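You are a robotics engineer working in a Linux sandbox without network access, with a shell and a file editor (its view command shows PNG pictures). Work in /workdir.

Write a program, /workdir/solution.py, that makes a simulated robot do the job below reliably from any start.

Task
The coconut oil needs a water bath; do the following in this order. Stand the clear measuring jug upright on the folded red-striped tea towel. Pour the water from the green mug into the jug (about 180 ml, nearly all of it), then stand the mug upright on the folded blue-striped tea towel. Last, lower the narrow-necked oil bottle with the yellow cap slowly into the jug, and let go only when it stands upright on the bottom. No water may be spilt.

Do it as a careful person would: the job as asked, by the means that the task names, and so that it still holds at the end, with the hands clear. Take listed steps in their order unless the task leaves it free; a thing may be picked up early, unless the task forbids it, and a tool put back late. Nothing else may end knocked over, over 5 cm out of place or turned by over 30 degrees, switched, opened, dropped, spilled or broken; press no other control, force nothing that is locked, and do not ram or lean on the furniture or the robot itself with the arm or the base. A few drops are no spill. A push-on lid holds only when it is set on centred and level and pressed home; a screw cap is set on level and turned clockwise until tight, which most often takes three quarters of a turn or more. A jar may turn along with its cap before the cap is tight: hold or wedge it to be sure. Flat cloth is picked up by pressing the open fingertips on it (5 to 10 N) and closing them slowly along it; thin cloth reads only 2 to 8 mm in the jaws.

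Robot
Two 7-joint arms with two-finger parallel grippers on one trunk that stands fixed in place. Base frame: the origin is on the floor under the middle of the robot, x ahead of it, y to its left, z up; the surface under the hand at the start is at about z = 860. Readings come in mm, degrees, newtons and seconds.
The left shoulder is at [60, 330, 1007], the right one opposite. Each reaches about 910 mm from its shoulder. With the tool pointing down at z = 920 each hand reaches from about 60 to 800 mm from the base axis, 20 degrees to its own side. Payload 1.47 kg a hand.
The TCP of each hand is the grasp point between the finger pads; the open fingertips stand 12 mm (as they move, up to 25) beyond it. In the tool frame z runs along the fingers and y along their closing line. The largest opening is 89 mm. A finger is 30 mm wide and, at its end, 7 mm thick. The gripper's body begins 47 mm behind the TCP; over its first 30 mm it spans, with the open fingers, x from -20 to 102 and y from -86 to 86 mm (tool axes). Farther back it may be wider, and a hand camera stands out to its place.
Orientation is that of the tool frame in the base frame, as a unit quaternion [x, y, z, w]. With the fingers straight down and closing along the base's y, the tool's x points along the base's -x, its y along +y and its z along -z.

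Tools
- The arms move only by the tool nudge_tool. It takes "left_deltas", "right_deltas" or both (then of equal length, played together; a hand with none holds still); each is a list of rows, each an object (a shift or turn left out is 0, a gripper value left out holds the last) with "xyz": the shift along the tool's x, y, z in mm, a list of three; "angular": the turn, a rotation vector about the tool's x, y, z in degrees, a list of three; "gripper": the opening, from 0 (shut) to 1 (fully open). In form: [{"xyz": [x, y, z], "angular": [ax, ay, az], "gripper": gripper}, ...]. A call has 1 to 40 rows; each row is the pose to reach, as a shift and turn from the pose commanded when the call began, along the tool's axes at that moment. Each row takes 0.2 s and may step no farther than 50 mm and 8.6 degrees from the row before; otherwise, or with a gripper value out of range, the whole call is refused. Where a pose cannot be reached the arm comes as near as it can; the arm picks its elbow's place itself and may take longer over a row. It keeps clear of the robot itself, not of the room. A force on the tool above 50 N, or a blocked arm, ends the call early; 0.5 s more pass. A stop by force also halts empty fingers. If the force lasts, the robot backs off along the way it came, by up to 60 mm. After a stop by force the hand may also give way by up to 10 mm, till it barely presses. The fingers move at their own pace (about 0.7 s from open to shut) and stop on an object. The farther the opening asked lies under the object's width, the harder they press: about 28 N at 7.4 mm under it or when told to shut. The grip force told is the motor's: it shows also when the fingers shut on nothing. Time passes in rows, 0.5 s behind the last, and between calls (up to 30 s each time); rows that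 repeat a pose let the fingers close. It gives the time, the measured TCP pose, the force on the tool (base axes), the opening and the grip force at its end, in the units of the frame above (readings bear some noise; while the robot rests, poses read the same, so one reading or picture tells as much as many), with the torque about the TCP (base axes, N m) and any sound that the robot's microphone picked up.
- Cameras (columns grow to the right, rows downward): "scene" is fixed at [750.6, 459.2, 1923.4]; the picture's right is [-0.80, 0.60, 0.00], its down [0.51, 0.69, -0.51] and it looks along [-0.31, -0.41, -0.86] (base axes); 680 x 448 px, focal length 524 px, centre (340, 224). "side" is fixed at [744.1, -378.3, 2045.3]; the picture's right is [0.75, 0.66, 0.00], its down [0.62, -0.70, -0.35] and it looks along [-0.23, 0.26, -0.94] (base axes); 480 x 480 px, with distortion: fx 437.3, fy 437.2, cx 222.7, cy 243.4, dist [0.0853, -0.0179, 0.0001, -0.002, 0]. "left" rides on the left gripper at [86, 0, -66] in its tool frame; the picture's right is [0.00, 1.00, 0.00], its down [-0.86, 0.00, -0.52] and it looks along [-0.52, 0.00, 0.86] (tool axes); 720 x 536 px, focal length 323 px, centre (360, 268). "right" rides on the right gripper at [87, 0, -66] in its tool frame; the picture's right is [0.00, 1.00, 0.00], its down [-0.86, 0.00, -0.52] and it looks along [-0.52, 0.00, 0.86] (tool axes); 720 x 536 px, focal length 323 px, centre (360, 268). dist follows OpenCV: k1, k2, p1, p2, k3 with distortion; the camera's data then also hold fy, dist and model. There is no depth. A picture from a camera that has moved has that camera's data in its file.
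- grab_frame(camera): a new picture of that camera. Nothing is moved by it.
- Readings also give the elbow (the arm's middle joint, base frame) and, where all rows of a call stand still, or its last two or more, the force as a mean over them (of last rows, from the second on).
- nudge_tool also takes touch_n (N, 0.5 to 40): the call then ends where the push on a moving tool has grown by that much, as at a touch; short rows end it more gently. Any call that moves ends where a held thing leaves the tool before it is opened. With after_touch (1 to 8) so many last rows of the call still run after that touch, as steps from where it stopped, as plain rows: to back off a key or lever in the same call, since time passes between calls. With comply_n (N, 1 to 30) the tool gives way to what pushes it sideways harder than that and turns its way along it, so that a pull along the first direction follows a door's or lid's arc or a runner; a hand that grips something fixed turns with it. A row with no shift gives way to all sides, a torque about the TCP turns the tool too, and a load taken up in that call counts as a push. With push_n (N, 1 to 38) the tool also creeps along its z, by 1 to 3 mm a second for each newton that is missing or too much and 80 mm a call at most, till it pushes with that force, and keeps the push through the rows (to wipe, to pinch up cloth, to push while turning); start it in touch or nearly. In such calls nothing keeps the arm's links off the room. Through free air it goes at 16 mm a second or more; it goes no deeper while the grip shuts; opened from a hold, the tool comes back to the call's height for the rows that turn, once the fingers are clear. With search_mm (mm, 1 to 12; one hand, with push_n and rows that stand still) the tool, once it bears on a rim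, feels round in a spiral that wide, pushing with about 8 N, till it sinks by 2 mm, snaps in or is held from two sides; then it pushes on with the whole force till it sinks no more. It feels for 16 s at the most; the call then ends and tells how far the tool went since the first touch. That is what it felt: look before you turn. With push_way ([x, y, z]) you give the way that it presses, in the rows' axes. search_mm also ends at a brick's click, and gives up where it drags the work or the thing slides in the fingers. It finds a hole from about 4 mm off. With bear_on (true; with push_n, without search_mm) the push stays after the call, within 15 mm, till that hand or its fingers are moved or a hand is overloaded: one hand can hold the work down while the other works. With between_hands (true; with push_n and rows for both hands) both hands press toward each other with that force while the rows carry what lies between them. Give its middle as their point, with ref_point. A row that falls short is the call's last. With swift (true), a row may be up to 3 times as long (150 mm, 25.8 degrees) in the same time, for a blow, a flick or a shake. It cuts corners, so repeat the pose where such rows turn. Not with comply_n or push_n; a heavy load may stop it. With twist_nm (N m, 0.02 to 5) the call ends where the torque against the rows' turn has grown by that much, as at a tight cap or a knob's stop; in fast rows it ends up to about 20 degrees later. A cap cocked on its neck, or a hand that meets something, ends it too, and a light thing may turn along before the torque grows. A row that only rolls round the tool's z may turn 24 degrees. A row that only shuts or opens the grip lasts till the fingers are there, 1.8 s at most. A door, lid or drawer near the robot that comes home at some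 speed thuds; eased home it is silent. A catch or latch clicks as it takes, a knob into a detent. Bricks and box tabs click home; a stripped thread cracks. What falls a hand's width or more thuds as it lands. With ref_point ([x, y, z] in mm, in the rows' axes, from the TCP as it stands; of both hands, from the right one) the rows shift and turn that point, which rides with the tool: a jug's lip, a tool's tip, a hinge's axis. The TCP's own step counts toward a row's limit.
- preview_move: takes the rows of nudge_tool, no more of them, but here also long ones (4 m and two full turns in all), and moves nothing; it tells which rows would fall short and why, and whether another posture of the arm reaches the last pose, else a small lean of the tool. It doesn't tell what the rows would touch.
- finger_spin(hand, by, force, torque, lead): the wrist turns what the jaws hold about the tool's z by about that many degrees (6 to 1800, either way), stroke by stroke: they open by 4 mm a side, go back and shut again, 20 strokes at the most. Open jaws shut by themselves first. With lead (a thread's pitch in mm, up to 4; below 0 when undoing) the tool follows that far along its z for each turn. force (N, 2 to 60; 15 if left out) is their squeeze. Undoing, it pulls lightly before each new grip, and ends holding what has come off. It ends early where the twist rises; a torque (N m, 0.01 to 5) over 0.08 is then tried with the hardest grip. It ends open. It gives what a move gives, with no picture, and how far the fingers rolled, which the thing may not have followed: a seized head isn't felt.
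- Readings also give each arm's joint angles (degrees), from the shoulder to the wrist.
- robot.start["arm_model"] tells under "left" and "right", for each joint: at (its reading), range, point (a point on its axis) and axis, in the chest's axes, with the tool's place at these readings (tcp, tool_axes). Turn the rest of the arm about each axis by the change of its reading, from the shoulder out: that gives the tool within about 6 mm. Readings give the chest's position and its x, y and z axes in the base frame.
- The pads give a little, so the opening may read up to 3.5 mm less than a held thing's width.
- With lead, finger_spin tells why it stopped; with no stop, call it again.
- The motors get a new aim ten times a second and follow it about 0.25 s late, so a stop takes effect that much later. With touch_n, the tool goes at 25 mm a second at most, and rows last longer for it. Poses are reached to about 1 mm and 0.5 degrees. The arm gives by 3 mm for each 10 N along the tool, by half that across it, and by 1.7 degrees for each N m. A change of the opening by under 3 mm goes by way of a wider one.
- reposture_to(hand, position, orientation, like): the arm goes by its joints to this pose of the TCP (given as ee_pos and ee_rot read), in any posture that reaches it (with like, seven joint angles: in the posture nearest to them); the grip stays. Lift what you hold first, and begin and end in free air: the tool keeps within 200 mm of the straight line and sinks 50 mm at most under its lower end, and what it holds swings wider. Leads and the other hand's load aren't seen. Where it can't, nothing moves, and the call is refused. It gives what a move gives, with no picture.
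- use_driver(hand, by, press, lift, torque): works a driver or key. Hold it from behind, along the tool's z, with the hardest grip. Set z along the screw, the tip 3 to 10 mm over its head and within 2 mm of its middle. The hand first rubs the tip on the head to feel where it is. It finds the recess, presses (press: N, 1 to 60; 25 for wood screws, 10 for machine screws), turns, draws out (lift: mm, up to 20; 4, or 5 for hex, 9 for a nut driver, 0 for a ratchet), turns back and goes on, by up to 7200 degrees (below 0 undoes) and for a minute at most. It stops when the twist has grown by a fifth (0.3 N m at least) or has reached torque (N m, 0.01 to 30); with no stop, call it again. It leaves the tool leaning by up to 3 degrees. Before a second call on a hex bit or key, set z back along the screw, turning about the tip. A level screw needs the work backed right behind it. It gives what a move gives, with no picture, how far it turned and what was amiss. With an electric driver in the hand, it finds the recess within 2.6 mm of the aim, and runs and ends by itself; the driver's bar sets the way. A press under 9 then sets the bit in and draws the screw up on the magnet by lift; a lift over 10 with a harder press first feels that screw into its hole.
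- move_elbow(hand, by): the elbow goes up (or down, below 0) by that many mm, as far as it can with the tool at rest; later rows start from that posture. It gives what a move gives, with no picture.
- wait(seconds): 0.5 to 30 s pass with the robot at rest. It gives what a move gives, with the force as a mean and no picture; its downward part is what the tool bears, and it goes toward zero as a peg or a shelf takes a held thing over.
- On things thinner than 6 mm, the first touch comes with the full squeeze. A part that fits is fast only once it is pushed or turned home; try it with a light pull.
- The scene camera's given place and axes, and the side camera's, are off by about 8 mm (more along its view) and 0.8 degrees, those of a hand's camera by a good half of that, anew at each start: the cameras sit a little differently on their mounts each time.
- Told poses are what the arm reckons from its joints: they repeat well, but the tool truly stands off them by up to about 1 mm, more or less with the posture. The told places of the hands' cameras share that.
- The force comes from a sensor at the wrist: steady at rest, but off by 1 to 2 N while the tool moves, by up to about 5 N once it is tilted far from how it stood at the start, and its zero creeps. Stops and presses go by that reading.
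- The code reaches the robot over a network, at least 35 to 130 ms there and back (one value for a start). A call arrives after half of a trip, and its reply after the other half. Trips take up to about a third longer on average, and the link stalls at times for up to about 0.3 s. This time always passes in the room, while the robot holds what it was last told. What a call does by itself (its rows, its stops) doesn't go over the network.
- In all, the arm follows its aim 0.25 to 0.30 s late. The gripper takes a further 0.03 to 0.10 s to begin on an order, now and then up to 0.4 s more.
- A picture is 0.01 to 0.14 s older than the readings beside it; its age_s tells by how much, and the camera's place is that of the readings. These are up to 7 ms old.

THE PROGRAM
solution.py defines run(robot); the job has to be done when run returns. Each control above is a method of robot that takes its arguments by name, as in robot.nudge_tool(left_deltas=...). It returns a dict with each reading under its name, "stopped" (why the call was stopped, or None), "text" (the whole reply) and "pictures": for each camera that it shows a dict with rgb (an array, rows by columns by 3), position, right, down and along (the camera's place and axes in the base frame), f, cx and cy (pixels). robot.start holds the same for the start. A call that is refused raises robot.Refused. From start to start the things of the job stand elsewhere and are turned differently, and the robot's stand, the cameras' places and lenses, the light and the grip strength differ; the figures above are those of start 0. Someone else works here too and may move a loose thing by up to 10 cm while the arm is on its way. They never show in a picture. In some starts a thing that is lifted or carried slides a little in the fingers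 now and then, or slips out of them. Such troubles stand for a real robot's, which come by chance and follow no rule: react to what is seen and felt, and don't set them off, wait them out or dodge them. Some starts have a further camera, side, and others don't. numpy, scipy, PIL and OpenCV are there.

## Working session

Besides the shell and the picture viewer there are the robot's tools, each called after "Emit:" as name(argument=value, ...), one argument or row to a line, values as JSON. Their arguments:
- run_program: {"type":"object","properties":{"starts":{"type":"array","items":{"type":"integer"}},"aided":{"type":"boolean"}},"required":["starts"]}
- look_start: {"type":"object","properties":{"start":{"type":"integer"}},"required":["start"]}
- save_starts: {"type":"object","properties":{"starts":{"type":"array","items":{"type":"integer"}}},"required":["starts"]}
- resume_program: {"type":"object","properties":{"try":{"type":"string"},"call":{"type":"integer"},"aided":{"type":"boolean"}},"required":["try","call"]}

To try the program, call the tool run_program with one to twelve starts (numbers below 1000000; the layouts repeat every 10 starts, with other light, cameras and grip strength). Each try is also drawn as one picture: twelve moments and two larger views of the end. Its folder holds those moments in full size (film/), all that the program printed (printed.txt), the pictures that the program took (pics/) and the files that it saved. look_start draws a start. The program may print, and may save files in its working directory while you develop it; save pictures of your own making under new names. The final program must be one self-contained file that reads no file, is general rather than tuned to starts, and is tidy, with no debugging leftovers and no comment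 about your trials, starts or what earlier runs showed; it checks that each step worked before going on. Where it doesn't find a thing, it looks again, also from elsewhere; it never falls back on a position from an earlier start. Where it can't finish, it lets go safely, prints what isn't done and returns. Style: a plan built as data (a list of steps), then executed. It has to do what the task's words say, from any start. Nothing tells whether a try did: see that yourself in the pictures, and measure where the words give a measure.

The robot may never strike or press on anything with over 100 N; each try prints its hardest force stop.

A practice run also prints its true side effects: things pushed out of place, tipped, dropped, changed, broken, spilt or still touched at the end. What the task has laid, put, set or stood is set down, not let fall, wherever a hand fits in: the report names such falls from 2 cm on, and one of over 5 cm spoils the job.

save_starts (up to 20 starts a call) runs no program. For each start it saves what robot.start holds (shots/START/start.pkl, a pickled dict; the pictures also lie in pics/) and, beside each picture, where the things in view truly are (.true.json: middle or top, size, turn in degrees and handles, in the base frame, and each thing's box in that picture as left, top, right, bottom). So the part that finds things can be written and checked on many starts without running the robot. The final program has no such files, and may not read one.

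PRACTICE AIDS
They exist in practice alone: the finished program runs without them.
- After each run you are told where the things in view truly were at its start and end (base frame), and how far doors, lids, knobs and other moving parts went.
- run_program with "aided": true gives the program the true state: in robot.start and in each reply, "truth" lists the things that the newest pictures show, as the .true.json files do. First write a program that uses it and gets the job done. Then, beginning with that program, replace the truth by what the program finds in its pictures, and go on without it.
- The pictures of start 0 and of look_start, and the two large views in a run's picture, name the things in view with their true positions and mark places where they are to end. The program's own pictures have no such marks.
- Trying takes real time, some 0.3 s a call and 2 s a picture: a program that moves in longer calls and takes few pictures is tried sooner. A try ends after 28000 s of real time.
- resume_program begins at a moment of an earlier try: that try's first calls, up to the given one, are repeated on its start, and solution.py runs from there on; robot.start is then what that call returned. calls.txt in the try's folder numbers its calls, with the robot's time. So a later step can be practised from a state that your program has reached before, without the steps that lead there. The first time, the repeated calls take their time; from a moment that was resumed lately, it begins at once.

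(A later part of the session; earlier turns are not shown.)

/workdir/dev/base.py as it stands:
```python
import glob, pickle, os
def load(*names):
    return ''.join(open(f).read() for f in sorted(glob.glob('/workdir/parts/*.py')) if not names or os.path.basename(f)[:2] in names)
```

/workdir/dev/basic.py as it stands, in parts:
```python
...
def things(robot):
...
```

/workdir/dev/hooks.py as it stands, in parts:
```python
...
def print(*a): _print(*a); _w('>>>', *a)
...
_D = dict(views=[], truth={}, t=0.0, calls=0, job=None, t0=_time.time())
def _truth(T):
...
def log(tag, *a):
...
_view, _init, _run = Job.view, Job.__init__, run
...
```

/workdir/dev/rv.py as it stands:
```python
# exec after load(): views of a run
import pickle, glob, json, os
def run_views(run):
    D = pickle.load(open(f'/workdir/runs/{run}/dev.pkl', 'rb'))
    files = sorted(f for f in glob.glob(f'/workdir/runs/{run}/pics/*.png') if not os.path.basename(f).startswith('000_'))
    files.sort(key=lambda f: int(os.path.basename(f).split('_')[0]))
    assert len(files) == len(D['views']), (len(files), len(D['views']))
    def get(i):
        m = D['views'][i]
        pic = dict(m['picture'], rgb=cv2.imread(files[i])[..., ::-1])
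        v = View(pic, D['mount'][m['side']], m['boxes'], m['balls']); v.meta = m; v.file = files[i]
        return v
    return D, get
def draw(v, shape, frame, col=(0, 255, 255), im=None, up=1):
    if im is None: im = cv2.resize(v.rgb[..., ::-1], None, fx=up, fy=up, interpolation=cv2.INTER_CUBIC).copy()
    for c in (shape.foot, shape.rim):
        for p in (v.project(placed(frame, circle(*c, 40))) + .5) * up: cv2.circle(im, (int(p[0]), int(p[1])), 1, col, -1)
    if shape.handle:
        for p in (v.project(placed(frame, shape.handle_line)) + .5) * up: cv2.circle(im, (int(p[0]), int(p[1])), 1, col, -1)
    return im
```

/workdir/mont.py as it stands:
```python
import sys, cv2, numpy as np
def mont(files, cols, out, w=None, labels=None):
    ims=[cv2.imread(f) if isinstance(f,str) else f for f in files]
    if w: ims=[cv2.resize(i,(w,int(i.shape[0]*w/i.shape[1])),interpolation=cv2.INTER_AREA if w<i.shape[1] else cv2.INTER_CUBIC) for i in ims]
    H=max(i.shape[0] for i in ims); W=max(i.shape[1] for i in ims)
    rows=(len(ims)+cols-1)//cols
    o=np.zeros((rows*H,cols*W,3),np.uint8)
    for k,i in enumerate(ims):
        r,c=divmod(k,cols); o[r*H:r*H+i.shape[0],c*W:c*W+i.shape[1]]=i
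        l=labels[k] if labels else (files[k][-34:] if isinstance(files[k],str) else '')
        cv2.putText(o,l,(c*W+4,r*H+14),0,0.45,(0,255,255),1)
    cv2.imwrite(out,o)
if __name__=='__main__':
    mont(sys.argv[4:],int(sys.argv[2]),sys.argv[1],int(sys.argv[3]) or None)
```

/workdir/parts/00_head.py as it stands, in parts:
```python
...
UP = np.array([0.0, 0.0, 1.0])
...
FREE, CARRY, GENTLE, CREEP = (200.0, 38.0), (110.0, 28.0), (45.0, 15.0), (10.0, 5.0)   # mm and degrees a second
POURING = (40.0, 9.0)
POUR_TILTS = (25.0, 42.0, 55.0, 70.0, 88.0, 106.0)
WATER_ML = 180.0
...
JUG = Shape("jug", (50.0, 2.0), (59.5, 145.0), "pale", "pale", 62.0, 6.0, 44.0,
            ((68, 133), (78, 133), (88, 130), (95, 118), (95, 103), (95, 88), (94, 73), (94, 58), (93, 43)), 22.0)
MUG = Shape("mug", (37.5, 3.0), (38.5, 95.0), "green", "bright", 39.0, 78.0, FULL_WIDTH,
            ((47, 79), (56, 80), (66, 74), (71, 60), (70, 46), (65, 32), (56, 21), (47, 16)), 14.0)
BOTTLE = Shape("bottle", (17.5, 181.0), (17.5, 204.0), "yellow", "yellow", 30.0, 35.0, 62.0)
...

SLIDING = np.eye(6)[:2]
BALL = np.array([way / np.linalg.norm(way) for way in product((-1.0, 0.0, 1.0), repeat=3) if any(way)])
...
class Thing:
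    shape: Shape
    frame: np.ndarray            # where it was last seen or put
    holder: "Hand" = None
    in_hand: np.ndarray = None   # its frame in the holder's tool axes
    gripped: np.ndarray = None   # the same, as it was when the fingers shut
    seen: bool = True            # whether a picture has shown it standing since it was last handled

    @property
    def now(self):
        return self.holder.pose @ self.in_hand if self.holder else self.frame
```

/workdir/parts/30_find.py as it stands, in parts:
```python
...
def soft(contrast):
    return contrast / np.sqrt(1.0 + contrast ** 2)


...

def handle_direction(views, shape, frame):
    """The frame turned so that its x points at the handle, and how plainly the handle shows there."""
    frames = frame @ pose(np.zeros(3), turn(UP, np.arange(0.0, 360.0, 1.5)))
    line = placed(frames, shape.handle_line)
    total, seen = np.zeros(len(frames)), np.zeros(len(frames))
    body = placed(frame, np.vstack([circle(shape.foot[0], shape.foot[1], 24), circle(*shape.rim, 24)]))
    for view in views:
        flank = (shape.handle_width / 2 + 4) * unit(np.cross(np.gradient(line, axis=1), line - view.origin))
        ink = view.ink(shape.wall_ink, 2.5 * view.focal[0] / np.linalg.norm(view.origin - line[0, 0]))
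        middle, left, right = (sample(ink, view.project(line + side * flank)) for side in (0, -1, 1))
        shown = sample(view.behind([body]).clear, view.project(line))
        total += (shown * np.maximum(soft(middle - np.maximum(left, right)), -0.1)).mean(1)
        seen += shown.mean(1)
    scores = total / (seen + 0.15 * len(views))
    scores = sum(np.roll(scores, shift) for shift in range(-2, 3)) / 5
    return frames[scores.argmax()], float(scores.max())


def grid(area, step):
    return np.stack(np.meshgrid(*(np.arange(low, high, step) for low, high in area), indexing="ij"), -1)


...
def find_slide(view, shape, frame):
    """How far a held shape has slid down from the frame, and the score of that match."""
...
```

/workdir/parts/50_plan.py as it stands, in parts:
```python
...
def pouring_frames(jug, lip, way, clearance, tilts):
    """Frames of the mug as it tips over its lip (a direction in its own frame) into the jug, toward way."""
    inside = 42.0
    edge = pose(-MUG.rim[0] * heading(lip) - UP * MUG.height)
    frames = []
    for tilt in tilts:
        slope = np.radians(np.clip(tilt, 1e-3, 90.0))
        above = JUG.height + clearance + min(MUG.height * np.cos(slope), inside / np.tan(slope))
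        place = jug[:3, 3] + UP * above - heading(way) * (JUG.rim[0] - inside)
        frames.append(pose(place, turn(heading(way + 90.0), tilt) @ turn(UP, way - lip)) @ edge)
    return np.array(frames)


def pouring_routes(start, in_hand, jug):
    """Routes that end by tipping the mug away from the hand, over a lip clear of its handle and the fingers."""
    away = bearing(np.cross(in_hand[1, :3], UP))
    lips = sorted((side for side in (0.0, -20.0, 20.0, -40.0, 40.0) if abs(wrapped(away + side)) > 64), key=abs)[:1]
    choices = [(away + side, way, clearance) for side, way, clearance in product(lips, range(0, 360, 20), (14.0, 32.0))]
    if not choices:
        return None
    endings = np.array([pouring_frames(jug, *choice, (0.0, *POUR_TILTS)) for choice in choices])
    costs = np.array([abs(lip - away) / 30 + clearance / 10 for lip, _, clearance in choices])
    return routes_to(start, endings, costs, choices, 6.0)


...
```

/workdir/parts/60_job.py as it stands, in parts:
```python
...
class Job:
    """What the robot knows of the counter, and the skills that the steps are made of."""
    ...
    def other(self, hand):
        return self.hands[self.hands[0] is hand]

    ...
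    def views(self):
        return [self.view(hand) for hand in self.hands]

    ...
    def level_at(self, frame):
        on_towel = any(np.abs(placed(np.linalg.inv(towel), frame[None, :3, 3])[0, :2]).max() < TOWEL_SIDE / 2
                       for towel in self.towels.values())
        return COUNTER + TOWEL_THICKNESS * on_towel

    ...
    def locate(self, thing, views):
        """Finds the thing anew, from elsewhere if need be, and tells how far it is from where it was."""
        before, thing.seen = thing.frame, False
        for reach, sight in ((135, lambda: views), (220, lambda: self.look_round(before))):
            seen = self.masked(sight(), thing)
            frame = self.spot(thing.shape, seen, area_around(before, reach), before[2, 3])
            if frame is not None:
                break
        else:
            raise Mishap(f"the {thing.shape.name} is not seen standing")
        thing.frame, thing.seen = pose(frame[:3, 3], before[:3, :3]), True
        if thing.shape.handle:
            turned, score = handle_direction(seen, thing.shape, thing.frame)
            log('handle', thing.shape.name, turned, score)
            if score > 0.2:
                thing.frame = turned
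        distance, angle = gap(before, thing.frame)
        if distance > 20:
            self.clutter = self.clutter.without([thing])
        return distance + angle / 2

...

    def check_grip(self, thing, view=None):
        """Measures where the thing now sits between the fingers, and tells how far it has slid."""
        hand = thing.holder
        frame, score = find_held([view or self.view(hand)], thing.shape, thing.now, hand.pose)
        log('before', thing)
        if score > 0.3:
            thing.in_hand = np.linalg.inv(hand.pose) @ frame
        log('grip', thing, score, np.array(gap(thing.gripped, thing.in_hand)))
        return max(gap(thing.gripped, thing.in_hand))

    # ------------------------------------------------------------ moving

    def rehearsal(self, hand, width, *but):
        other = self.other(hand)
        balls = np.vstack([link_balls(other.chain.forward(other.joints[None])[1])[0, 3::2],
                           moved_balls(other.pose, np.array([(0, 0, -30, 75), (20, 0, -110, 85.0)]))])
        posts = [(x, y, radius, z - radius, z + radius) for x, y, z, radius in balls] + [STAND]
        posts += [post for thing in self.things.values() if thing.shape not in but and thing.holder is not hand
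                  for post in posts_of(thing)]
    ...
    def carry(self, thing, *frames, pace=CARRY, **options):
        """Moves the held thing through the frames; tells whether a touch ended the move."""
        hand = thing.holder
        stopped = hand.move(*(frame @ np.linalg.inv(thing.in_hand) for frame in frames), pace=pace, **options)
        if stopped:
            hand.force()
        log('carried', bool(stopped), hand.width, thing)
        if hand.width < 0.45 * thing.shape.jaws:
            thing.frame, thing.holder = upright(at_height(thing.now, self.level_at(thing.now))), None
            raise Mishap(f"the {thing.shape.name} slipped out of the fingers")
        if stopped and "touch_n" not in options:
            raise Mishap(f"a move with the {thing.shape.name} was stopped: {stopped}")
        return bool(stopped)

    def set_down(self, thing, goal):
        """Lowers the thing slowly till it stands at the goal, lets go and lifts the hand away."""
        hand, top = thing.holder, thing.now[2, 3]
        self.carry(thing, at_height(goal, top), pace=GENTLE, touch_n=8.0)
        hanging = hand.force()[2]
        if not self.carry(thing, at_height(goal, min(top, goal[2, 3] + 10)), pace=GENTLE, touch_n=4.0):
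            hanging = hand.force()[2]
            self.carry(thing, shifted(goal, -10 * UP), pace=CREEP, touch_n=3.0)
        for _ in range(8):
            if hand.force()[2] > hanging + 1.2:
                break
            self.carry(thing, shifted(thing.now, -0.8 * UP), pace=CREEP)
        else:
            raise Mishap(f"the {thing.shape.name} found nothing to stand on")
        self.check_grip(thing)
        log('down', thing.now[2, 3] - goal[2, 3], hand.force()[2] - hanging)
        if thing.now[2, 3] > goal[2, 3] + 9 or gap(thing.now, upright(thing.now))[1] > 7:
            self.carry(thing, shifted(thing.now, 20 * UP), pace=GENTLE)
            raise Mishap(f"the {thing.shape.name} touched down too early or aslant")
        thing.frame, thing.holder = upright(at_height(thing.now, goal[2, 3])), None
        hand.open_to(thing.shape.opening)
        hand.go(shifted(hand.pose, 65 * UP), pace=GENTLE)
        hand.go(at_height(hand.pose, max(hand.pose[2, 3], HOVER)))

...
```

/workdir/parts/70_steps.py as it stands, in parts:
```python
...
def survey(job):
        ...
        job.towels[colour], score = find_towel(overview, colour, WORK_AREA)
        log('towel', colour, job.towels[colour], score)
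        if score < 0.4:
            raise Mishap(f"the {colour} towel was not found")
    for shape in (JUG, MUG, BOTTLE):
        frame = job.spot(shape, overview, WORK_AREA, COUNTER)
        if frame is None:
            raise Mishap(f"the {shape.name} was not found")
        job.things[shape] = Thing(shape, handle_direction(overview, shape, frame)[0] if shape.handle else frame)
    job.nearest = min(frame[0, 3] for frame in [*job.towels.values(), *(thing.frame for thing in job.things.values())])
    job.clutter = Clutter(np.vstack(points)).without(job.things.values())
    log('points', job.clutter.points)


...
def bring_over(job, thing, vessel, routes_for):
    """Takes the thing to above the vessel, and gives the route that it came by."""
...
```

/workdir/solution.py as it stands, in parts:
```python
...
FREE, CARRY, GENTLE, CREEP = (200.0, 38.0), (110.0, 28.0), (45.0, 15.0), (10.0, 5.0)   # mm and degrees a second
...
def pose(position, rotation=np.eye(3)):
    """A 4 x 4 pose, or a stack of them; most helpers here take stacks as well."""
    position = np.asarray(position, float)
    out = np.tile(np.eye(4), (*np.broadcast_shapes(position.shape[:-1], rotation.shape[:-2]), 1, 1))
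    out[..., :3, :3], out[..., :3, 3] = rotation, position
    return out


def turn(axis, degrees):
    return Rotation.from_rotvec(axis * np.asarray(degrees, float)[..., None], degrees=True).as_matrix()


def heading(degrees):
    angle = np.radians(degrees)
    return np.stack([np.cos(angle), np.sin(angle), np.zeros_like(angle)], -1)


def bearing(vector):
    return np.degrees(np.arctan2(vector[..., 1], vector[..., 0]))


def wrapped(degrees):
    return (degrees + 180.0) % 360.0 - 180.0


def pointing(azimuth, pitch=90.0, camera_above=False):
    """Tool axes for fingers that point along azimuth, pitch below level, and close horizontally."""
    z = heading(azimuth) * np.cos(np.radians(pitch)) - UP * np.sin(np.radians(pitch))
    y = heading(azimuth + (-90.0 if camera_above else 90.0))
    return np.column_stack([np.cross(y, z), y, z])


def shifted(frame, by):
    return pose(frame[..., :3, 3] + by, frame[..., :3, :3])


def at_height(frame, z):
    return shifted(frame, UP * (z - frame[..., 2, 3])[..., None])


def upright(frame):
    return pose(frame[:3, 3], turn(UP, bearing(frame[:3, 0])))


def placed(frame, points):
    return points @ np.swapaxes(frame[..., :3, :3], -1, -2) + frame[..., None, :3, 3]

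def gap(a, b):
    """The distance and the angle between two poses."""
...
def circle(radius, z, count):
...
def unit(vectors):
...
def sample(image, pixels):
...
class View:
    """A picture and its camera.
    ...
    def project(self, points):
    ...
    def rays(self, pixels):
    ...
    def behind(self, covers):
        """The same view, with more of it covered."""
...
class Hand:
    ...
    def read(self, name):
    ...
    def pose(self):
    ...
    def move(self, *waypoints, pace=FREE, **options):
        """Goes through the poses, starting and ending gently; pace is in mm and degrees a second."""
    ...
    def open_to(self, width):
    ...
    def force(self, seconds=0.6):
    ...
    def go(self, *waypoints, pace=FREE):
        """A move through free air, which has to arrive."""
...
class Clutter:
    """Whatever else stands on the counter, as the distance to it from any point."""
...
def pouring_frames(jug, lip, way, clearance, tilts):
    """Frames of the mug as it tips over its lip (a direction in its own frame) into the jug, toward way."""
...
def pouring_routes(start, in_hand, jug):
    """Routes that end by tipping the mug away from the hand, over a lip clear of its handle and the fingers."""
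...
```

View /workdir/viz/a.png

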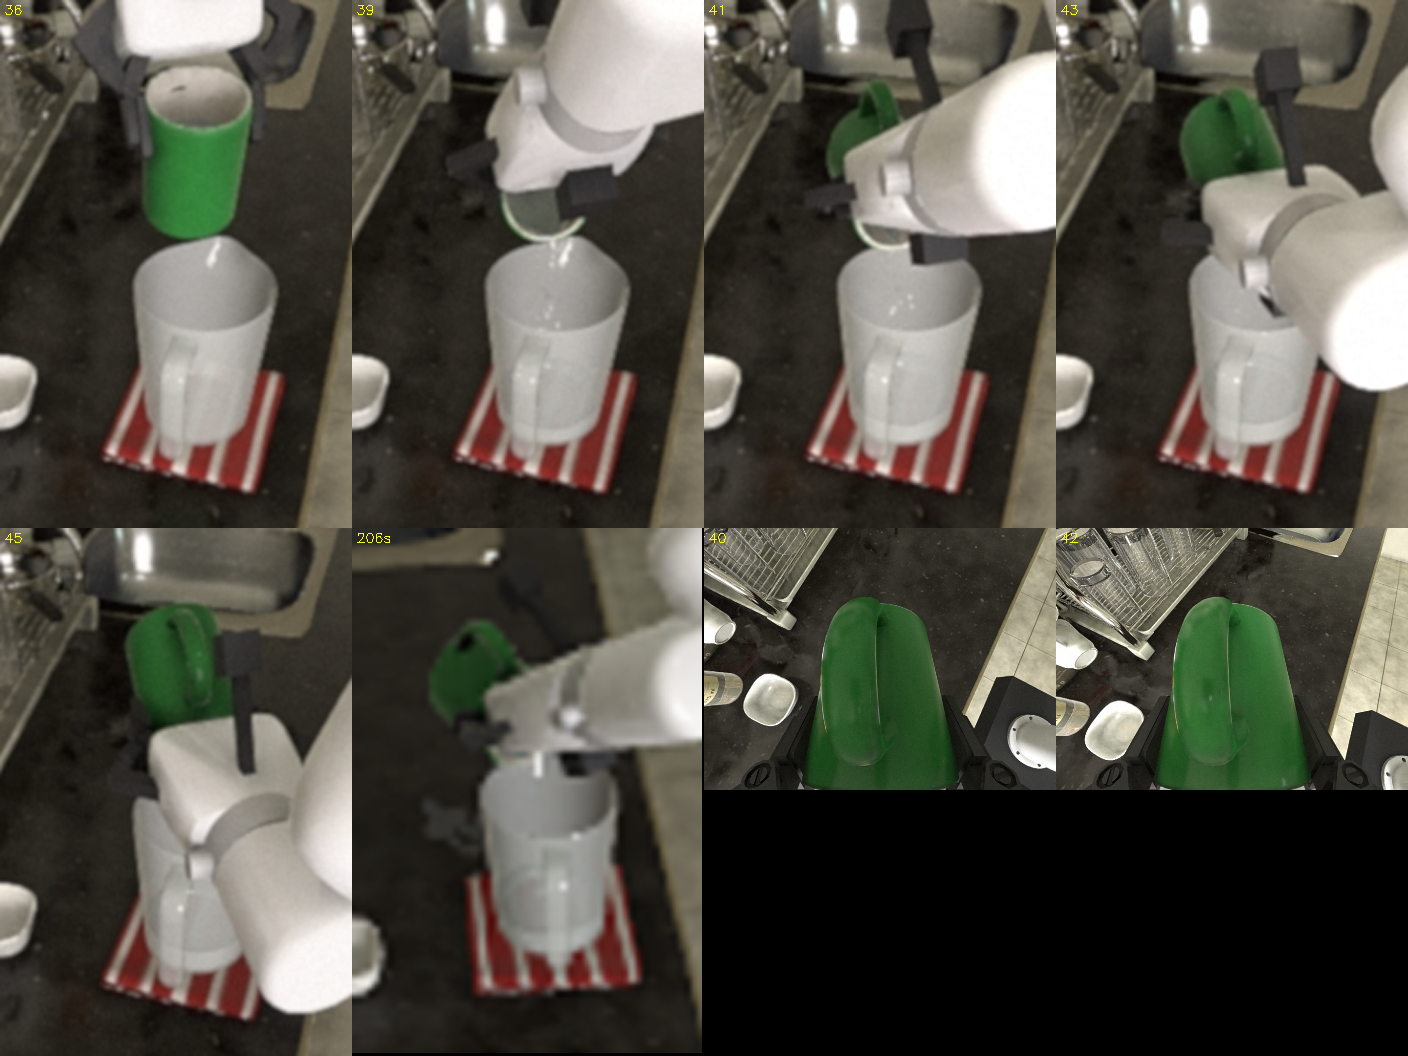

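```bash
cd /workdir && sed -n '1,3p;104,110p' runs/009_start2/calls.txt | cut -c1-160; python3 - <<'EOF'
def sub(f, a, b):
    s = open(f).read(); assert s.count(a) >= 1, (f, a); open(f, 'w').write(s.replace(a, b, 1))
J='/workdir/parts/60_job.py'
s=open(J).read()
a=s.index('    def check_grip'); b=s.index('    # ------------------------------------------------------------ moving')
s=s[:a]+'''    def check_grip(self, thing, view=None):
        """Measures how far the upright thing has slid down between the fingers since they shut."""
        hand = thing.holder
        slide, score = find_slide(view or self.view(hand), thing.shape, hand.pose @ thing.gripped)
        if score > 0.2:
            thing.in_hand = np.linalg.inv(hand.pose) @ shifted(hand.pose @ thing.gripped, -UP * slide)
        log('grip', thing, slide, score)
        return slide if score > 0.2 else np.inf

'''+s[b:]
open(J,'w').write(s)
sub(J, "if thing.now[2, 3] > goal[2, 3] + 9 or gap(thing.now, upright(thing.now))[1] > 7:", "if thing.now[2, 3] > goal[2, 3] + 12:")
sub(J, "touched down too early or aslant", "touched down too early")
# handle evidence
F='/workdir/parts/30_find.py'
s=open(F).read()
a=s.index('def handle_direction'); b=s.index('def grid')
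s=s[:a]+'''def handle_evidence(views, shape, frame):
    """For each of the HEADINGS: how plainly a handle shows there, and how much of it would be in view."""
    line = placed(pose(frame[:3, 3], turn(UP, HEADINGS)), shape.handle_line)
    body = placed(frame, np.vstack([circle(*shape.foot, 24), circle(*shape.rim, 24)]))
    evidence = np.zeros((2, len(HEADINGS)))
    for view in views:
        flank = (shape.handle_width / 2 + 4) * unit(np.cross(np.gradient(line, axis=1), line - view.origin))
        ink = view.ink(shape.wall_ink, 2.5 * view.focal[0] / np.linalg.norm(view.origin - line[0, 0]))
        middle, left, right = (sample(ink, view.project(line + side * flank)) for side in (0, -1, 1))
        shown = sample(view.behind([body]).clear, view.project(line))
        evidence += (shown * np.maximum(soft(middle - np.maximum(left, right)), -0.1)).mean(1), shown.mean(1)
    return evidence


def handle_belief(frame, strength):
    """Evidence that stands for a handle at the frame's x."""
    return strength * np.array([0.6 * np.exp(-(wrapped(HEADINGS - bearing(frame[:3, 0])) / 15) ** 2), np.ones(len(HEADINGS))])


def handle_heading(evidence):
    scores = ndimage.uniform_filter1d(evidence[0] / (evidence[1] + 0.4), 5, mode="wrap")
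    log('scores', scores.max(), scores[np.abs(wrapped(HEADINGS - HEADINGS[scores.argmax()])) > 30].max())
    return HEADINGS[scores.argmax()]


'''+s[b:]
open(F,'w').write(s)
sub('/workdir/parts/00_head.py', "SLIDING =", "HEADINGS = np.arange(0.0, 360.0, 1.5)\nSLIDING =")
sub('/workdir/parts/00_head.py', '''    seen: bool = True            # whether a picture has shown it standing since it was last handled
''', '''    seen: bool = False           # whether a picture has shown it standing since it was last handled
    evidence: np.ndarray = 0.0   # of where its handle points
''')
sub('/workdir/parts/00_head.py', '''        return self.holder.pose @ self.in_hand if self.holder else self.frame
''', '''        return self.holder.pose @ self.in_hand if self.holder else self.frame

    def seen_at(self, frame, views):
        """Takes the place from the frame, and the handle's direction from all views since it last moved."""
        if gap(frame, self.frame)[0] > 15:
            self.evidence = handle_belief(self.frame, 0.3)
        self.frame, self.seen = pose(frame[:3, 3], self.frame[:3, :3]), True
        if self.shape.handle:
            self.evidence = self.evidence + handle_evidence(views, self.shape, frame)
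            self.frame = pose(frame[:3, 3], turn(UP, handle_heading(self.evidence)))
            log('handle', self.shape.name, self.frame)

    def left_at(self, level):
        """Notes that the hand no longer holds it."""
        self.frame, self.holder = upright(at_height(self.now, level)), None
        self.evidence = handle_belief(self.frame, 3.0)
''')
sub(J, '''        thing.frame, thing.seen = pose(frame[:3, 3], before[:3, :3]), True
        if thing.shape.handle:
            turned, score = handle_direction(seen, thing.shape, thing.frame)
            log('handle', thing.shape.name, turned, score)
            if score > 0.2:
                thing.frame = turned
''', '''        thing.seen_at(frame, seen)
''')
sub(J, "thing.frame, thing.holder = upright(at_height(thing.now, self.level_at(thing.now))), None", "thing.left_at(self.level_at(thing.now))")
sub(J, "thing.frame, thing.holder = upright(at_height(thing.now, goal[2, 3])), None", "thing.left_at(goal[2, 3])")
sub('/workdir/parts/70_steps.py', "        job.things[shape] = Thing(shape, handle_direction(overview, shape, frame)[0] if shape.handle else frame)\n", "        job.things[shape] = Thing(shape, frame)\n        job.things[shape].seen_at(frame, overview)\n")
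EOF
cat > dev/resume.py <<'EOF'

def _restore(robot, name, view, poured=0.0):
    D = _pk.load(open(f'/workdir/runs/{name}/dev.pkl', 'rb')); m = D['views'][view]
    robot.start = {**D['start'], **robot.start}
    _D['truth'] = {**m['truth'], **_truth(robot.start.get('truth'))}
    def init(job, robot):
        _init(job, robot); _D['job'] = job
        H = {h.side: h for h in job.hands}
        for s in H: H[s].mount = D['mount'][s]
        job.towels = dict(m['towels']); job.poured = poured; job.clutter = Clutter(D['points']); job.nearest = 424.0; _D['points'] = D['points']
        for sh in (JUG, MUG, BOTTLE):
            F, h = m['things'][sh.name]; t = m['truth'][sh.name]
            job.things[sh] = x = Thing(sh, pose(F[:3, 3], turn(UP, t[1])), H.get(h), m['gripped'][sh.name], m['gripped'][sh.name], not h)
            x.evidence = handle_belief(x.frame, 3.0)
    Job.__init__ = init
EOF
cat > exp/e2.py <<'EOF'
RATE = 18.0
def _exp(robot):
    job = Job(robot)
    mug, jug = job.things[MUG], job.things[JUG]
    hand = mug.holder; left = job.other(hand)
    hand.force()
    way, _, choice = bring_over(job, mug, jug, lambda start, in_hand: pouring_routes(start, in_hand, jug.frame))
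    frames = pouring_frames(jug.frame, *choice, (0.0, *POUR_TILTS))
    job.carry(mug, frames[0], pace=GENTLE)
    full = hand.force(1.0)
    job.carry(mug, *frames[1:3], pace=CARRY)
    log('before', hand.force() - full)
    job.carry(mug, *frames[3:], pace=(100.0, RATE))
    log('pouring', hand.force(2.0) - full)
    job.views()
    job.carry(mug, *frames[-2::-1])
    log('poured', (hand.force(1.0) - full)[2] / 0.00981)
    job.views(); robot.grab_frame(camera='scene')
    job.carry(mug, *way[:1:-1])
    job.views()
_run = _exp
_run2 = run
def run(robot):
    _restore(robot, '009_start2', 32); _run2(robot)
EOF
sed -i 's/_D\[.truth.\] = _truth(robot.start.get(.truth.))$/_D["truth"].update(_truth(robot.start.get("truth")))/' dev/hooks.py
cat parts/*.py dev/hooks.py dev/resume.py exp/e2.py > solution.py
```

```text
1 6.0 s nudge_tool
2 7.2 s reposture_to
3 8.4 s wait
104 174.2 s nudge_tool
105 176.1 s nudge_tool
106 177.2 s wait
107 177.2 s grab_frame
108 177.4 s grab_frame
109 177.5 s grab_frame
110 182.7 s nudge_tool
```

Emit:
resume_program(
  try="009_start2",
  call=106,
  aided=true,
)

```text
start 2: the program ran to its end; ended at 217 s after 25 calls; force stops 0; side effects: mug green is still touched; picture: runs/010_start2/film.png
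truly, at the start (base frame, mm): measuring jug middle [429.0, 136.0, 932.0], turned 88.0 degrees; folded tea towel middle [425.0, -177.0, 868.0], turned 179.0 degrees; mug middle [439.0, -470.0, 907.0], turned 109.0 degrees; folded tea towel middle [498.0, 428.0, 868.0], turned -39.0 degrees; oil bottle middle [730.0, -97.0, 960.0], turned -86.0 degrees; jug top [428.0, 121.0, 864.0], turned 88.0 degrees; oil bottle cap middle [730.0, -97.0, 1055.0], turned -86.0 degrees; tea cup middle [737.0, -212.0, 1068.0], turned -176.0 degrees; small dip bowl middle [625.0, -136.0, 879.0], turned -84.0 degrees
truly, at the end (base frame, mm): measuring jug middle [425.0, -162.0, 949.0], turned 88.0 degrees; folded tea towel middle [425.0, -178.0, 868.0], turned 179.0 degrees; mug middle [466.0, -384.0, 948.0], turned -34.0 degrees; folded tea towel middle [498.0, 428.0, 868.0], turned -39.0 degrees; oil bottle middle [730.0, -97.0, 960.0], turned -86.0 degrees; jug top [424.0, -177.0, 881.0], turned 88.0 degrees; small dip bowl middle [625.0, -136.0, 879.0], turned -84.0 degrees; juice glass middle [758.0, -312.0, 977.0], turned -86.0 degrees; glass mug middle [762.0, -428.0, 985.0], turned -98.0 degrees; tea cup middle [737.0, -212.0, 1068.0], turned -176.0 degrees; tea cup middle [748.0, -199.0, 968.0], turned -176.0 degrees; tumbler middle [775.0, -525.0, 986.0], turned -86.0 degrees; glass mug middle [808.0, -352.0, 985.0], turned -174.0 degrees; tumbler middle [846.0, -443.0, 986.0], turned -86.0 degrees; oil bottle cap middle [730.0, -97.0, 1055.0], turned -86.0 degrees; dish rack middle [836.0, -531.0, 1056.0], turned -86.0 degrees
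real 521 cpu 1
```

```bash
cd /workdir; cut -c1-170 runs/010_start2/log.txt; ls runs/010_start2/pics/*.png runs/010_start2/film | tr '\n' ' '; python3 mont.py viz/a.png 3 560 $(ls runs/010_start2/pics/*.png | tail -6)
```

```text
[178s #2 v1] spot jug [ 424.6 -181.   877. ] yaw 0 0.76 ERR [ 0.2 -4.   0. ]
[178s #2 v1] scores 0.51 0.07 
[178s #2 v1] handle jug [ 424.6 -181.   877. ] yaw 88 ERR [ 0.2 -4.   0. ] yaw 0
[178s #2 v1] carry 6.14 (np.float64(180.0), 140, 32.0) 903.00 
[188s #4 v1] carried False 78.80 mug foot [ 454. -377. 1060.] tilt 0 | true-est [ 0.9  2.6 -0.1] tilt 0 
[188s #5 v2] grip mug foot [ 454. -377. 1060.] tilt 0 | true-est [ 0.9  2.6 -0.1] tilt 0 0.00 0.25 
[191s #6 v2] carried False 78.80 mug foot [ 468. -217. 1060.] tilt 0 | true-est [ 0.9  1.8 -1. ] tilt 0 
[191s #8 v4] spot jug [ 425.1 -177.6  877. ] yaw 0 0.65 ERR [ 0.7 -0.6  0. ]
[191s #8 v4] scores 0.51 0.12 
[191s #8 v4] handle jug [ 425.1 -177.6  877. ] yaw 88 ERR [ 0.7 -0.6  0. ] yaw 0
[191s #9 v5] grip mug foot [ 468. -217. 1060.] tilt 0 | true-est [ 0.9  1.8 -1. ] tilt 0 0.00 0.27 
[193s #10 v5] carried False 78.80 mug foot [ 468. -214. 1054.] tilt 0 | true-est [ 0.5  2.1 -0.4] tilt 0 
[197s #12 v5] carried False 78.50 mug foot [ 510. -248. 1056.] tilt 42 | true-est [-0.3  2.7 -3.9] tilt 37 
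[198s #13 v5] before [-0.4  0.   0. ] 
[203s #14 v5] carried False 78.50 mug foot [ 500. -241. 1117.] tilt 106 | true-est [ 4.3 -0.3 -4. ] tilt 101 
[206s #15 v5] pouring [-0.8  0.1  2.1] 
[211s #18 v7] carried False 78.50 mug foot [ 468. -213. 1054.] tilt 0 | true-est [-1.5  4.9 -1.9] tilt 5 
[212s #19 v7] poured 190.62 
[217s #23 v9] carried False 78.50 mug foot [ 453. -376.  903.] tilt 0 | true-est [-2.   4.7 -2.2] tilt 5 
>>> real 521 cpu 1
runs/010_start2/pics/131_left.png runs/010_start2/pics/135_right.png runs/010_start2/pics/137_left.png runs/010_start2/pics/138_right.png runs/010_start2/pics/139_right.png runs/010_start2/pics/148_left.png runs/010_start2/pics/149_right.png runs/010_start2/pics/152_left.png runs/010_start2/pics/153_right.png runs/010_start2/pics/154_scene.png runs/010_start2/pics/156_left.png runs/010_start2/pics/157_right.png  runs/010_start2/film: 00_0s.png 01_14s.png 02_31s.png 03_45s.png 04_62s.png 05_85s.png 06_105s.png 07_123s.png 08_150s.png 09_172s.png 10_206s.png 11_217s.png 
```

View /workdir/viz/a.png

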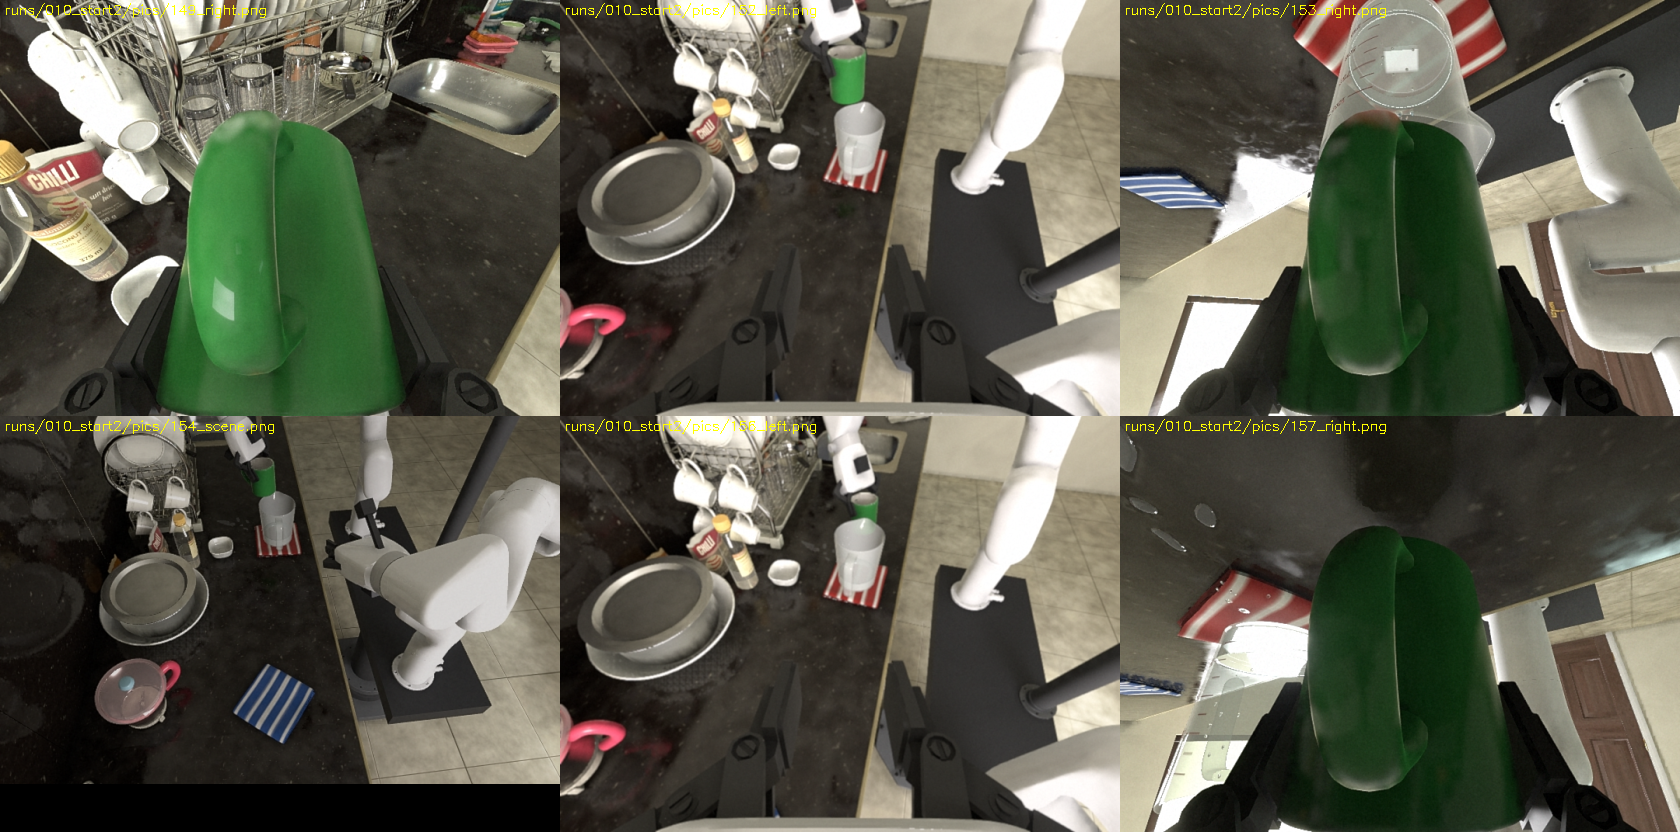

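```bash
cd /workdir && cat > /tmp/a.py <<'EOF'
import sys; sys.path.insert(0,'/workdir'); sys.path.insert(0,'/workdir/dev')
from base import *; from mont import mont
exec(load('00','10','20','30')); exec(open('/workdir/dev/rv.py').read())
D=pickle.load(open('/workdir/runs/010_start2/dev.pkl','rb')); m=D['views'][-1]
v=View(dict(m['picture'],rgb=cv2.imread('/workdir/runs/010_start2/pics/157_right.png')[...,::-1]),D['mount']['right'])
for q in [(1205,515),(1170,540),(1141,507),(1128,455),(1243,610)]:
    px=(np.array(q)-(1120,416))*720/560; r=v.rays(px); p=v.origin+r*(860-v.origin[2])/r[2]; d=p[:2]-(424,-177); print(p.round(), np.hypot(*d).round(), bearing(d).round())
EOF
python3 /tmp/a.py
cat > exp/e3.py <<'EOF'
def _exp(robot):
    job = Job(robot)
    mug, jug = job.things[MUG], job.things[JUG]
    hand = mug.holder
    hand.force(); job.view(hand)
    def down(op):
        T = hand.pose
        hand.move(shifted(T, -15 * UP), pace=GENTLE); hand.move(shifted(T, -35 * UP), pace=CREEP, touch_n=5.0)
        mug.holder = None; hand.open_to(op); hand.go(shifted(hand.pose, 70 * UP))
    down(89)
    def dia(az, pitch, depth): return pose(UP * (95 - depth), pointing(az, pitch))
    tests = [('dia55', dia(180, 55, 23), 89, 180), ('dia65', dia(180, 65, 27), 89, 180), ('dia75', dia(180, 75, 32), 89, 180), ('dia90', dia(180, 90, 36), 89, 180),
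             ('side60', pose(heading(90.) * 36.5 + UP * 82, pointing(180, 60)), 36, 180), ('back90', pose(heading(-70.) * 36.5 + UP * 82, pointing(200, 90)), 36, 110)]
    for name, g, op, lip in tests:
        t = _D['truth']['mug']; F = pose(t[0], turn(UP, t[1])); T = F @ g
        hand.open_to(op); hand.go(shifted(T, 60 * UP)); hand.go(T, pace=CARRY); hand.open_to(0.0)
        mug.holder, mug.in_hand = hand, np.linalg.inv(g)
        F1 = shifted(F, 50 * UP)
        job.carry(mug, F1, pace=CARRY)
        piv = pose(F1[:3, 3] + 60 * UP)
        F2 = piv @ pose(np.zeros(3), turn(heading(t[1] + lip + 90.), 40.)) @ np.linalg.inv(piv) @ F1
        job.carry(mug, F2); hand.force(2.0); log(name, mug, hand.width)
        job.carry(mug, shifted(F, 25 * UP)); down(op)
_run = _exp
_run2 = run
def run(robot):
    _restore(robot, '009_start2', 32); _run2(robot)
EOF
cat parts/*.py dev/hooks.py dev/resume.py exp/e3.py > solution.py
```

```text
[ 526. -295.  860.] 156.0 -49.0
[ 535. -255.  860.] 136.0 -35.0
[ 551. -275.  860.] 160.0 -38.0
[ 558. -308.  860.] 188.0 -44.0
[ 467. -186.  860.] 44.0 -12.0
```

Emit:
resume_program(
  try="009_start2",
  call=106,
  aided=true,
)

```text
start 2: the program ran to its end; ended at 282 s after 59 calls; force stops 0; side effects: mug green is still touched; picture: runs/011_start2/film.png
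truly, at the start (base frame, mm): measuring jug middle [429.0, 136.0, 932.0], turned 88.0 degrees; folded tea towel middle [425.0, -177.0, 868.0], turned 179.0 degrees; mug middle [439.0, -470.0, 907.0], turned 109.0 degrees; folded tea towel middle [498.0, 428.0, 868.0], turned -39.0 degrees; oil bottle middle [730.0, -97.0, 960.0], turned -86.0 degrees; jug top [428.0, 121.0, 864.0], turned 88.0 degrees; oil bottle cap middle [730.0, -97.0, 1055.0], turned -86.0 degrees; tea cup middle [737.0, -212.0, 1068.0], turned -176.0 degrees; small dip bowl middle [625.0, -136.0, 879.0], turned -84.0 degrees
truly, at the end (base frame, mm): measuring jug middle [425.0, -162.0, 949.0], turned 88.0 degrees; folded tea towel middle [425.0, -178.0, 868.0], turned 179.0 degrees; mug middle [441.0, -478.0, 956.0], turned 101.0 degrees; folded tea towel middle [498.0, 428.0, 868.0], turned -39.0 degrees; oil bottle middle [730.0, -97.0, 960.0], turned -86.0 degrees; jug top [424.0, -177.0, 881.0], turned 88.0 degrees; glass mug middle [762.0, -428.0, 985.0], turned -98.0 degrees; tumbler middle [775.0, -525.0, 986.0], turned -86.0 degrees; juice glass middle [758.0, -312.0, 977.0], turned -86.0 degrees; dish rack middle [836.0, -531.0, 1056.0], turned -86.0 degrees; drip tray middle [838.0, -532.0, 905.0], turned -86.0 degrees; glass mug middle [808.0, -352.0, 985.0], turned -174.0 degrees; tumbler middle [846.0, -443.0, 986.0], turned -86.0 degrees; small dip bowl middle [625.0, -136.0, 879.0], turned -84.0 degrees; tea cup middle [737.0, -212.0, 1068.0], turned -176.0 degrees; small steel pan middle [793.0, -685.0, 948.0], turned 136.0 degrees
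Traceback (most recent call last):
  File "solution.py", line 1362, in run
    try: _run(_Spy(robot))
         ~~~~^^^^^^^^^^^^^
  File "solution.py", line 1399, in _exp
    job.carry(mug, F1, pace=CARRY)
    ~~~~~~~~~^^^^^^^^^^^^^^^^^^^^^
  File "solution.py", line 1063, in carry
    raise Mishap(f"the {thing.shape.name} slipped out of the fingers")
<run_path>.Mishap: the mug slipped out of the fingers

real 370 cpu 1
```

```bash
cd /workdir; cut -c1-150 runs/011_start2/log.txt | grep -v STOP
```

```text
[193s #11 v1] carried False 77.20 mug foot [ 445. -488.  909.] tilt 0 | true-est [-0.1 -1.   0.3] tilt 0 
[196s #12 v1] carried False 77.20 mug foot [ 433. -452.  925.] tilt 40 | true-est [-0.5 -1.2 -0.6] tilt 40 
[198s #13 v1] dia55 mug foot [ 433. -452.  924.] tilt 40 | true-est [-0.5 -0.4  0.1] tilt 40 77.20 
[201s #14 v1] carried False 77.20 mug foot [ 444. -487.  885.] tilt 1 | true-est [-0.1 -0.6  0.2] tilt 1 
[215s #23 v1] carried False 77.20 mug foot [ 445. -488.  909.] tilt 0 | true-est [-0.2 -0.7 -0.6] tilt 1 
[218s #24 v1] carried False 77.20 mug foot [ 433. -452.  924.] tilt 40 | true-est [-0.1 -0.9 -3.1] tilt 37 
[220s #25 v1] dia65 mug foot [ 433. -452.  924.] tilt 40 | true-est [-0.1 -0.9 -3.1] tilt 37 77.20 
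[223s #26 v1] carried False 77.20 mug foot [ 445. -487.  885.] tilt 0 | true-est [ 1.1 -2.8 -0.6] tilt 3 
[237s #35 v1] carried False 76.90 mug foot [ 448. -491.  910.] tilt 0 | true-est [-0.6  0.4  0.1] tilt 0 
[240s #36 v1] carried False 76.90 mug foot [ 435. -456.  924.] tilt 40 | true-est [-0.2  0.   0.6] tilt 39 
[243s #37 v1] dia75 mug foot [ 435. -456.  924.] tilt 40 | true-est [-0.1  0.8  0.7] tilt 39 76.90 
[246s #38 v1] carried False 76.90 mug foot [ 446. -491.  885.] tilt 1 | true-est [-0.4  0.3  0. ] tilt 0 
[260s #47 v1] carried False 76.90 mug foot [ 446. -491.  909.] tilt 0 | true-est [-0.5 -0.1 -1.1] tilt 0 
[262s #48 v1] carried False 76.90 mug foot [ 436. -455.  924.] tilt 40 | true-est [-0.6  0.7 -1.4] tilt 39 
[265s #49 v1] dia90 mug foot [ 436. -454.  924.] tilt 40 | true-est [-0.6  0.5 -1.4] tilt 39 76.90 
[268s #50 v1] carried False 76.90 mug foot [ 447. -491.  885.] tilt 0 | true-est [-0.2 -0.3 -2.4] tilt 1 
   TRUTH #58 mug [ 447.2 -492.   860. ] -> [ 445.6 -496.7  860. ] yaw 109.0 -> 101.0 tilt 0
[282s #59 v1] carried False 12.10 mug foot [ 446. -492.  909.] tilt 1 | true-est [ 0.8 -4.1 -0.6] tilt 1 
>>> Traceback (most recent call last):
  File "solution.py", line 1362, in run
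    try: _run(_Spy(robot))
         ~~~~^^^^^^^^^^^^^
  File "solution.py", line 1399, in _exp
    job.carry(mug, F1, pace=CARRY)
    ~~~~~~~~~^^^^^^^^^^^^^^^^^^^^^
  File "solution.py", line 1063, in carry
    raise Mishap(f"the {thing.shape.name} slipped out of the fingers")
<run_path>.Mishap: the mug slipped out of the fingers

>>> real 370 cpu 1
```

```bash
cd /workdir && python3 - <<'EOF'
def sub(f, a, b):
    s = open(f).read(); assert s.count(a) >= 1, (f, a); open(f, 'w').write(s.replace(a, b, 1))
P='/workdir/parts/50_plan.py'
sub(P, '''    inside = 42.0
''', '''    inside = 38.0
''')
sub(P, '''        above = JUG.height + clearance + min(MUG.height * np.cos(slope), inside / np.tan(slope))
''', '''        above = JUG.height + np.interp(tilt, (70, 105), (20, clearance)) + min(MUG.height * np.cos(slope), inside / np.tan(slope))
''')
sub(P, "(14.0, 32.0))]", "(22.0, 38.0))]")
sub('/workdir/parts/00_head.py', "POUR_TILTS = (25.0, 42.0, 55.0, 70.0, 88.0, 106.0)", "POUR_TILTS = (20.0, 38.0, 55.0, 70.0, 88.0, 108.0)")
s=open('/workdir/exp/e2.py').read()
s=s.replace('RATE = 18.0','RATE = 32.0').replace("pace=(100.0, RATE)","pace=(150.0, RATE)").replace("    job.views()\n    job.carry(mug, *frames[-2","    job.carry(mug, *frames[-2").replace("job.views(); robot.grab_frame(camera='scene')","job.view(hand)").replace("    job.views()\n_run", "    job.view(hand); job.carry(mug, shifted(mug.now, (70, 0, 100))); job.view(hand); robot.grab_frame(camera='scene')\n_run")
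open('/workdir/exp/e2.py','w').write(s)
EOF
cat parts/*.py dev/hooks.py dev/resume.py exp/e2.py > solution.py
```

```text
(no output)
```

Emit:
resume_program(
  try="009_start2",
  call=106,
  aided=true,
)

```text
start 2: the program ran to its end; ended at 219 s after 23 calls; force stops 0; side effects: mug green is still touched; picture: runs/012_start2/film.png
truly, at the start (base frame, mm): measuring jug middle [429.0, 136.0, 932.0], turned 88.0 degrees; folded tea towel middle [425.0, -177.0, 868.0], turned 179.0 degrees; mug middle [439.0, -470.0, 907.0], turned 109.0 degrees; folded tea towel middle [498.0, 428.0, 868.0], turned -39.0 degrees; oil bottle middle [730.0, -97.0, 960.0], turned -86.0 degrees; jug top [428.0, 121.0, 864.0], turned 88.0 degrees; oil bottle cap middle [730.0, -97.0, 1055.0], turned -86.0 degrees; tea cup middle [737.0, -212.0, 1068.0], turned -176.0 degrees; small dip bowl middle [625.0, -136.0, 879.0], turned -84.0 degrees
truly, at the end (base frame, mm): measuring jug middle [425.0, -162.0, 949.0], turned 88.0 degrees; folded tea towel middle [425.0, -178.0, 868.0], turned 179.0 degrees; mug middle [528.0, -404.0, 1048.0], turned -54.0 degrees; folded tea towel middle [498.0, 428.0, 868.0], turned -39.0 degrees; oil bottle middle [730.0, -97.0, 960.0], turned -86.0 degrees; jug top [424.0, -177.0, 881.0], turned 88.0 degrees; glass mug middle [762.0, -428.0, 985.0], turned -98.0 degrees; juice glass middle [758.0, -312.0, 977.0], turned -86.0 degrees; tea cup middle [737.0, -212.0, 1068.0], turned -176.0 degrees; tumbler middle [775.0, -525.0, 986.0], turned -86.0 degrees; glass mug middle [808.0, -352.0, 985.0], turned -174.0 degrees; tea cup middle [748.0, -199.0, 968.0], turned -176.0 degrees; side plate middle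 [833.0, -410.0, 1149.0], turned 4.0 degrees; side plate middle [835.0, -435.0, 1148.0], turned 4.0 degrees; lunch plate middle [830.0, -381.0, 1176.0], turned -59.0 degrees; steel plate middle [827.0, -351.0, 1191.0], turned -62.0 degrees
real 184 cpu 1
```

```bash
cd /workdir; cut -c1-150 runs/012_start2/log.txt | grep -v "STOP\|scores\|handle"; python3 mont.py viz/a.png 2 640 $(ls runs/012_start2/pics/*.png | tail -4)
```

```text
[179s #2 v1] spot jug [ 424.9 -181.4  877. ] yaw 0 0.76 ERR [ 0.5 -4.4  0. ]
[179s #2 v1] carry 7.84 (np.float64(180.0), 120, 22.0) 903.00 
[189s #4 v1] carried False 78.80 mug foot [ 448. -393. 1048.] tilt 0 | true-est [ 1.7  1.4 -0.6] tilt 0 
[189s #5 v2] grip mug foot [ 448. -393. 1048.] tilt 0 | true-est [ 1.7  1.4 -0.6] tilt 0 0.00 0.34 
[192s #6 v2] carried False 78.80 mug foot [ 455. -233. 1048.] tilt 0 | true-est [ 1.5  1.7 -0. ] tilt 0 
[192s #8 v4] spot jug [ 425.  -178.6  877. ] yaw 0 0.70 ERR [ 0.5 -1.6  0. ]
[192s #9 v5] grip mug foot [ 455. -233. 1048.] tilt 0 | true-est [ 1.5  1.7 -0. ] tilt 0 0.00 0.36 
[194s #10 v5] carried False 78.80 mug foot [ 455. -230. 1042.] tilt 0 | true-est [ 1.4  1.9 -0.5] tilt 0 
[198s #12 v5] carried False 78.50 mug foot [ 480. -274. 1040.] tilt 38 | true-est [ 0.7  3.6 -4.8] tilt 32 
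[199s #13 v5] before [-0.3  0.4  0.2] 
[202s #14 v5] carried False 78.50 mug foot [ 474. -265. 1110.] tilt 108 | true-est [ 4.3 -1.9 -4.2] tilt 103 
[205s #15 v5] pouring [-0.3  0.3  2.2] 
[210s #16 v5] carried False 78.50 mug foot [ 455. -231. 1042.] tilt 0 | true-est [-0.4  6.1 -2.4] tilt 5 
[212s #17 v5] poured 230.38 
[216s #19 v6] carried False 78.50 mug foot [ 449. -393.  902.] tilt 0 | true-est [-0.3  5.2 -2.3] tilt 6 
[218s #21 v7] carried False 78.50 mug foot [ 519. -392. 1003.] tilt 0 | true-est [-0.3  5.9 -2.1] tilt 6 
>>> real 184 cpu 1
```

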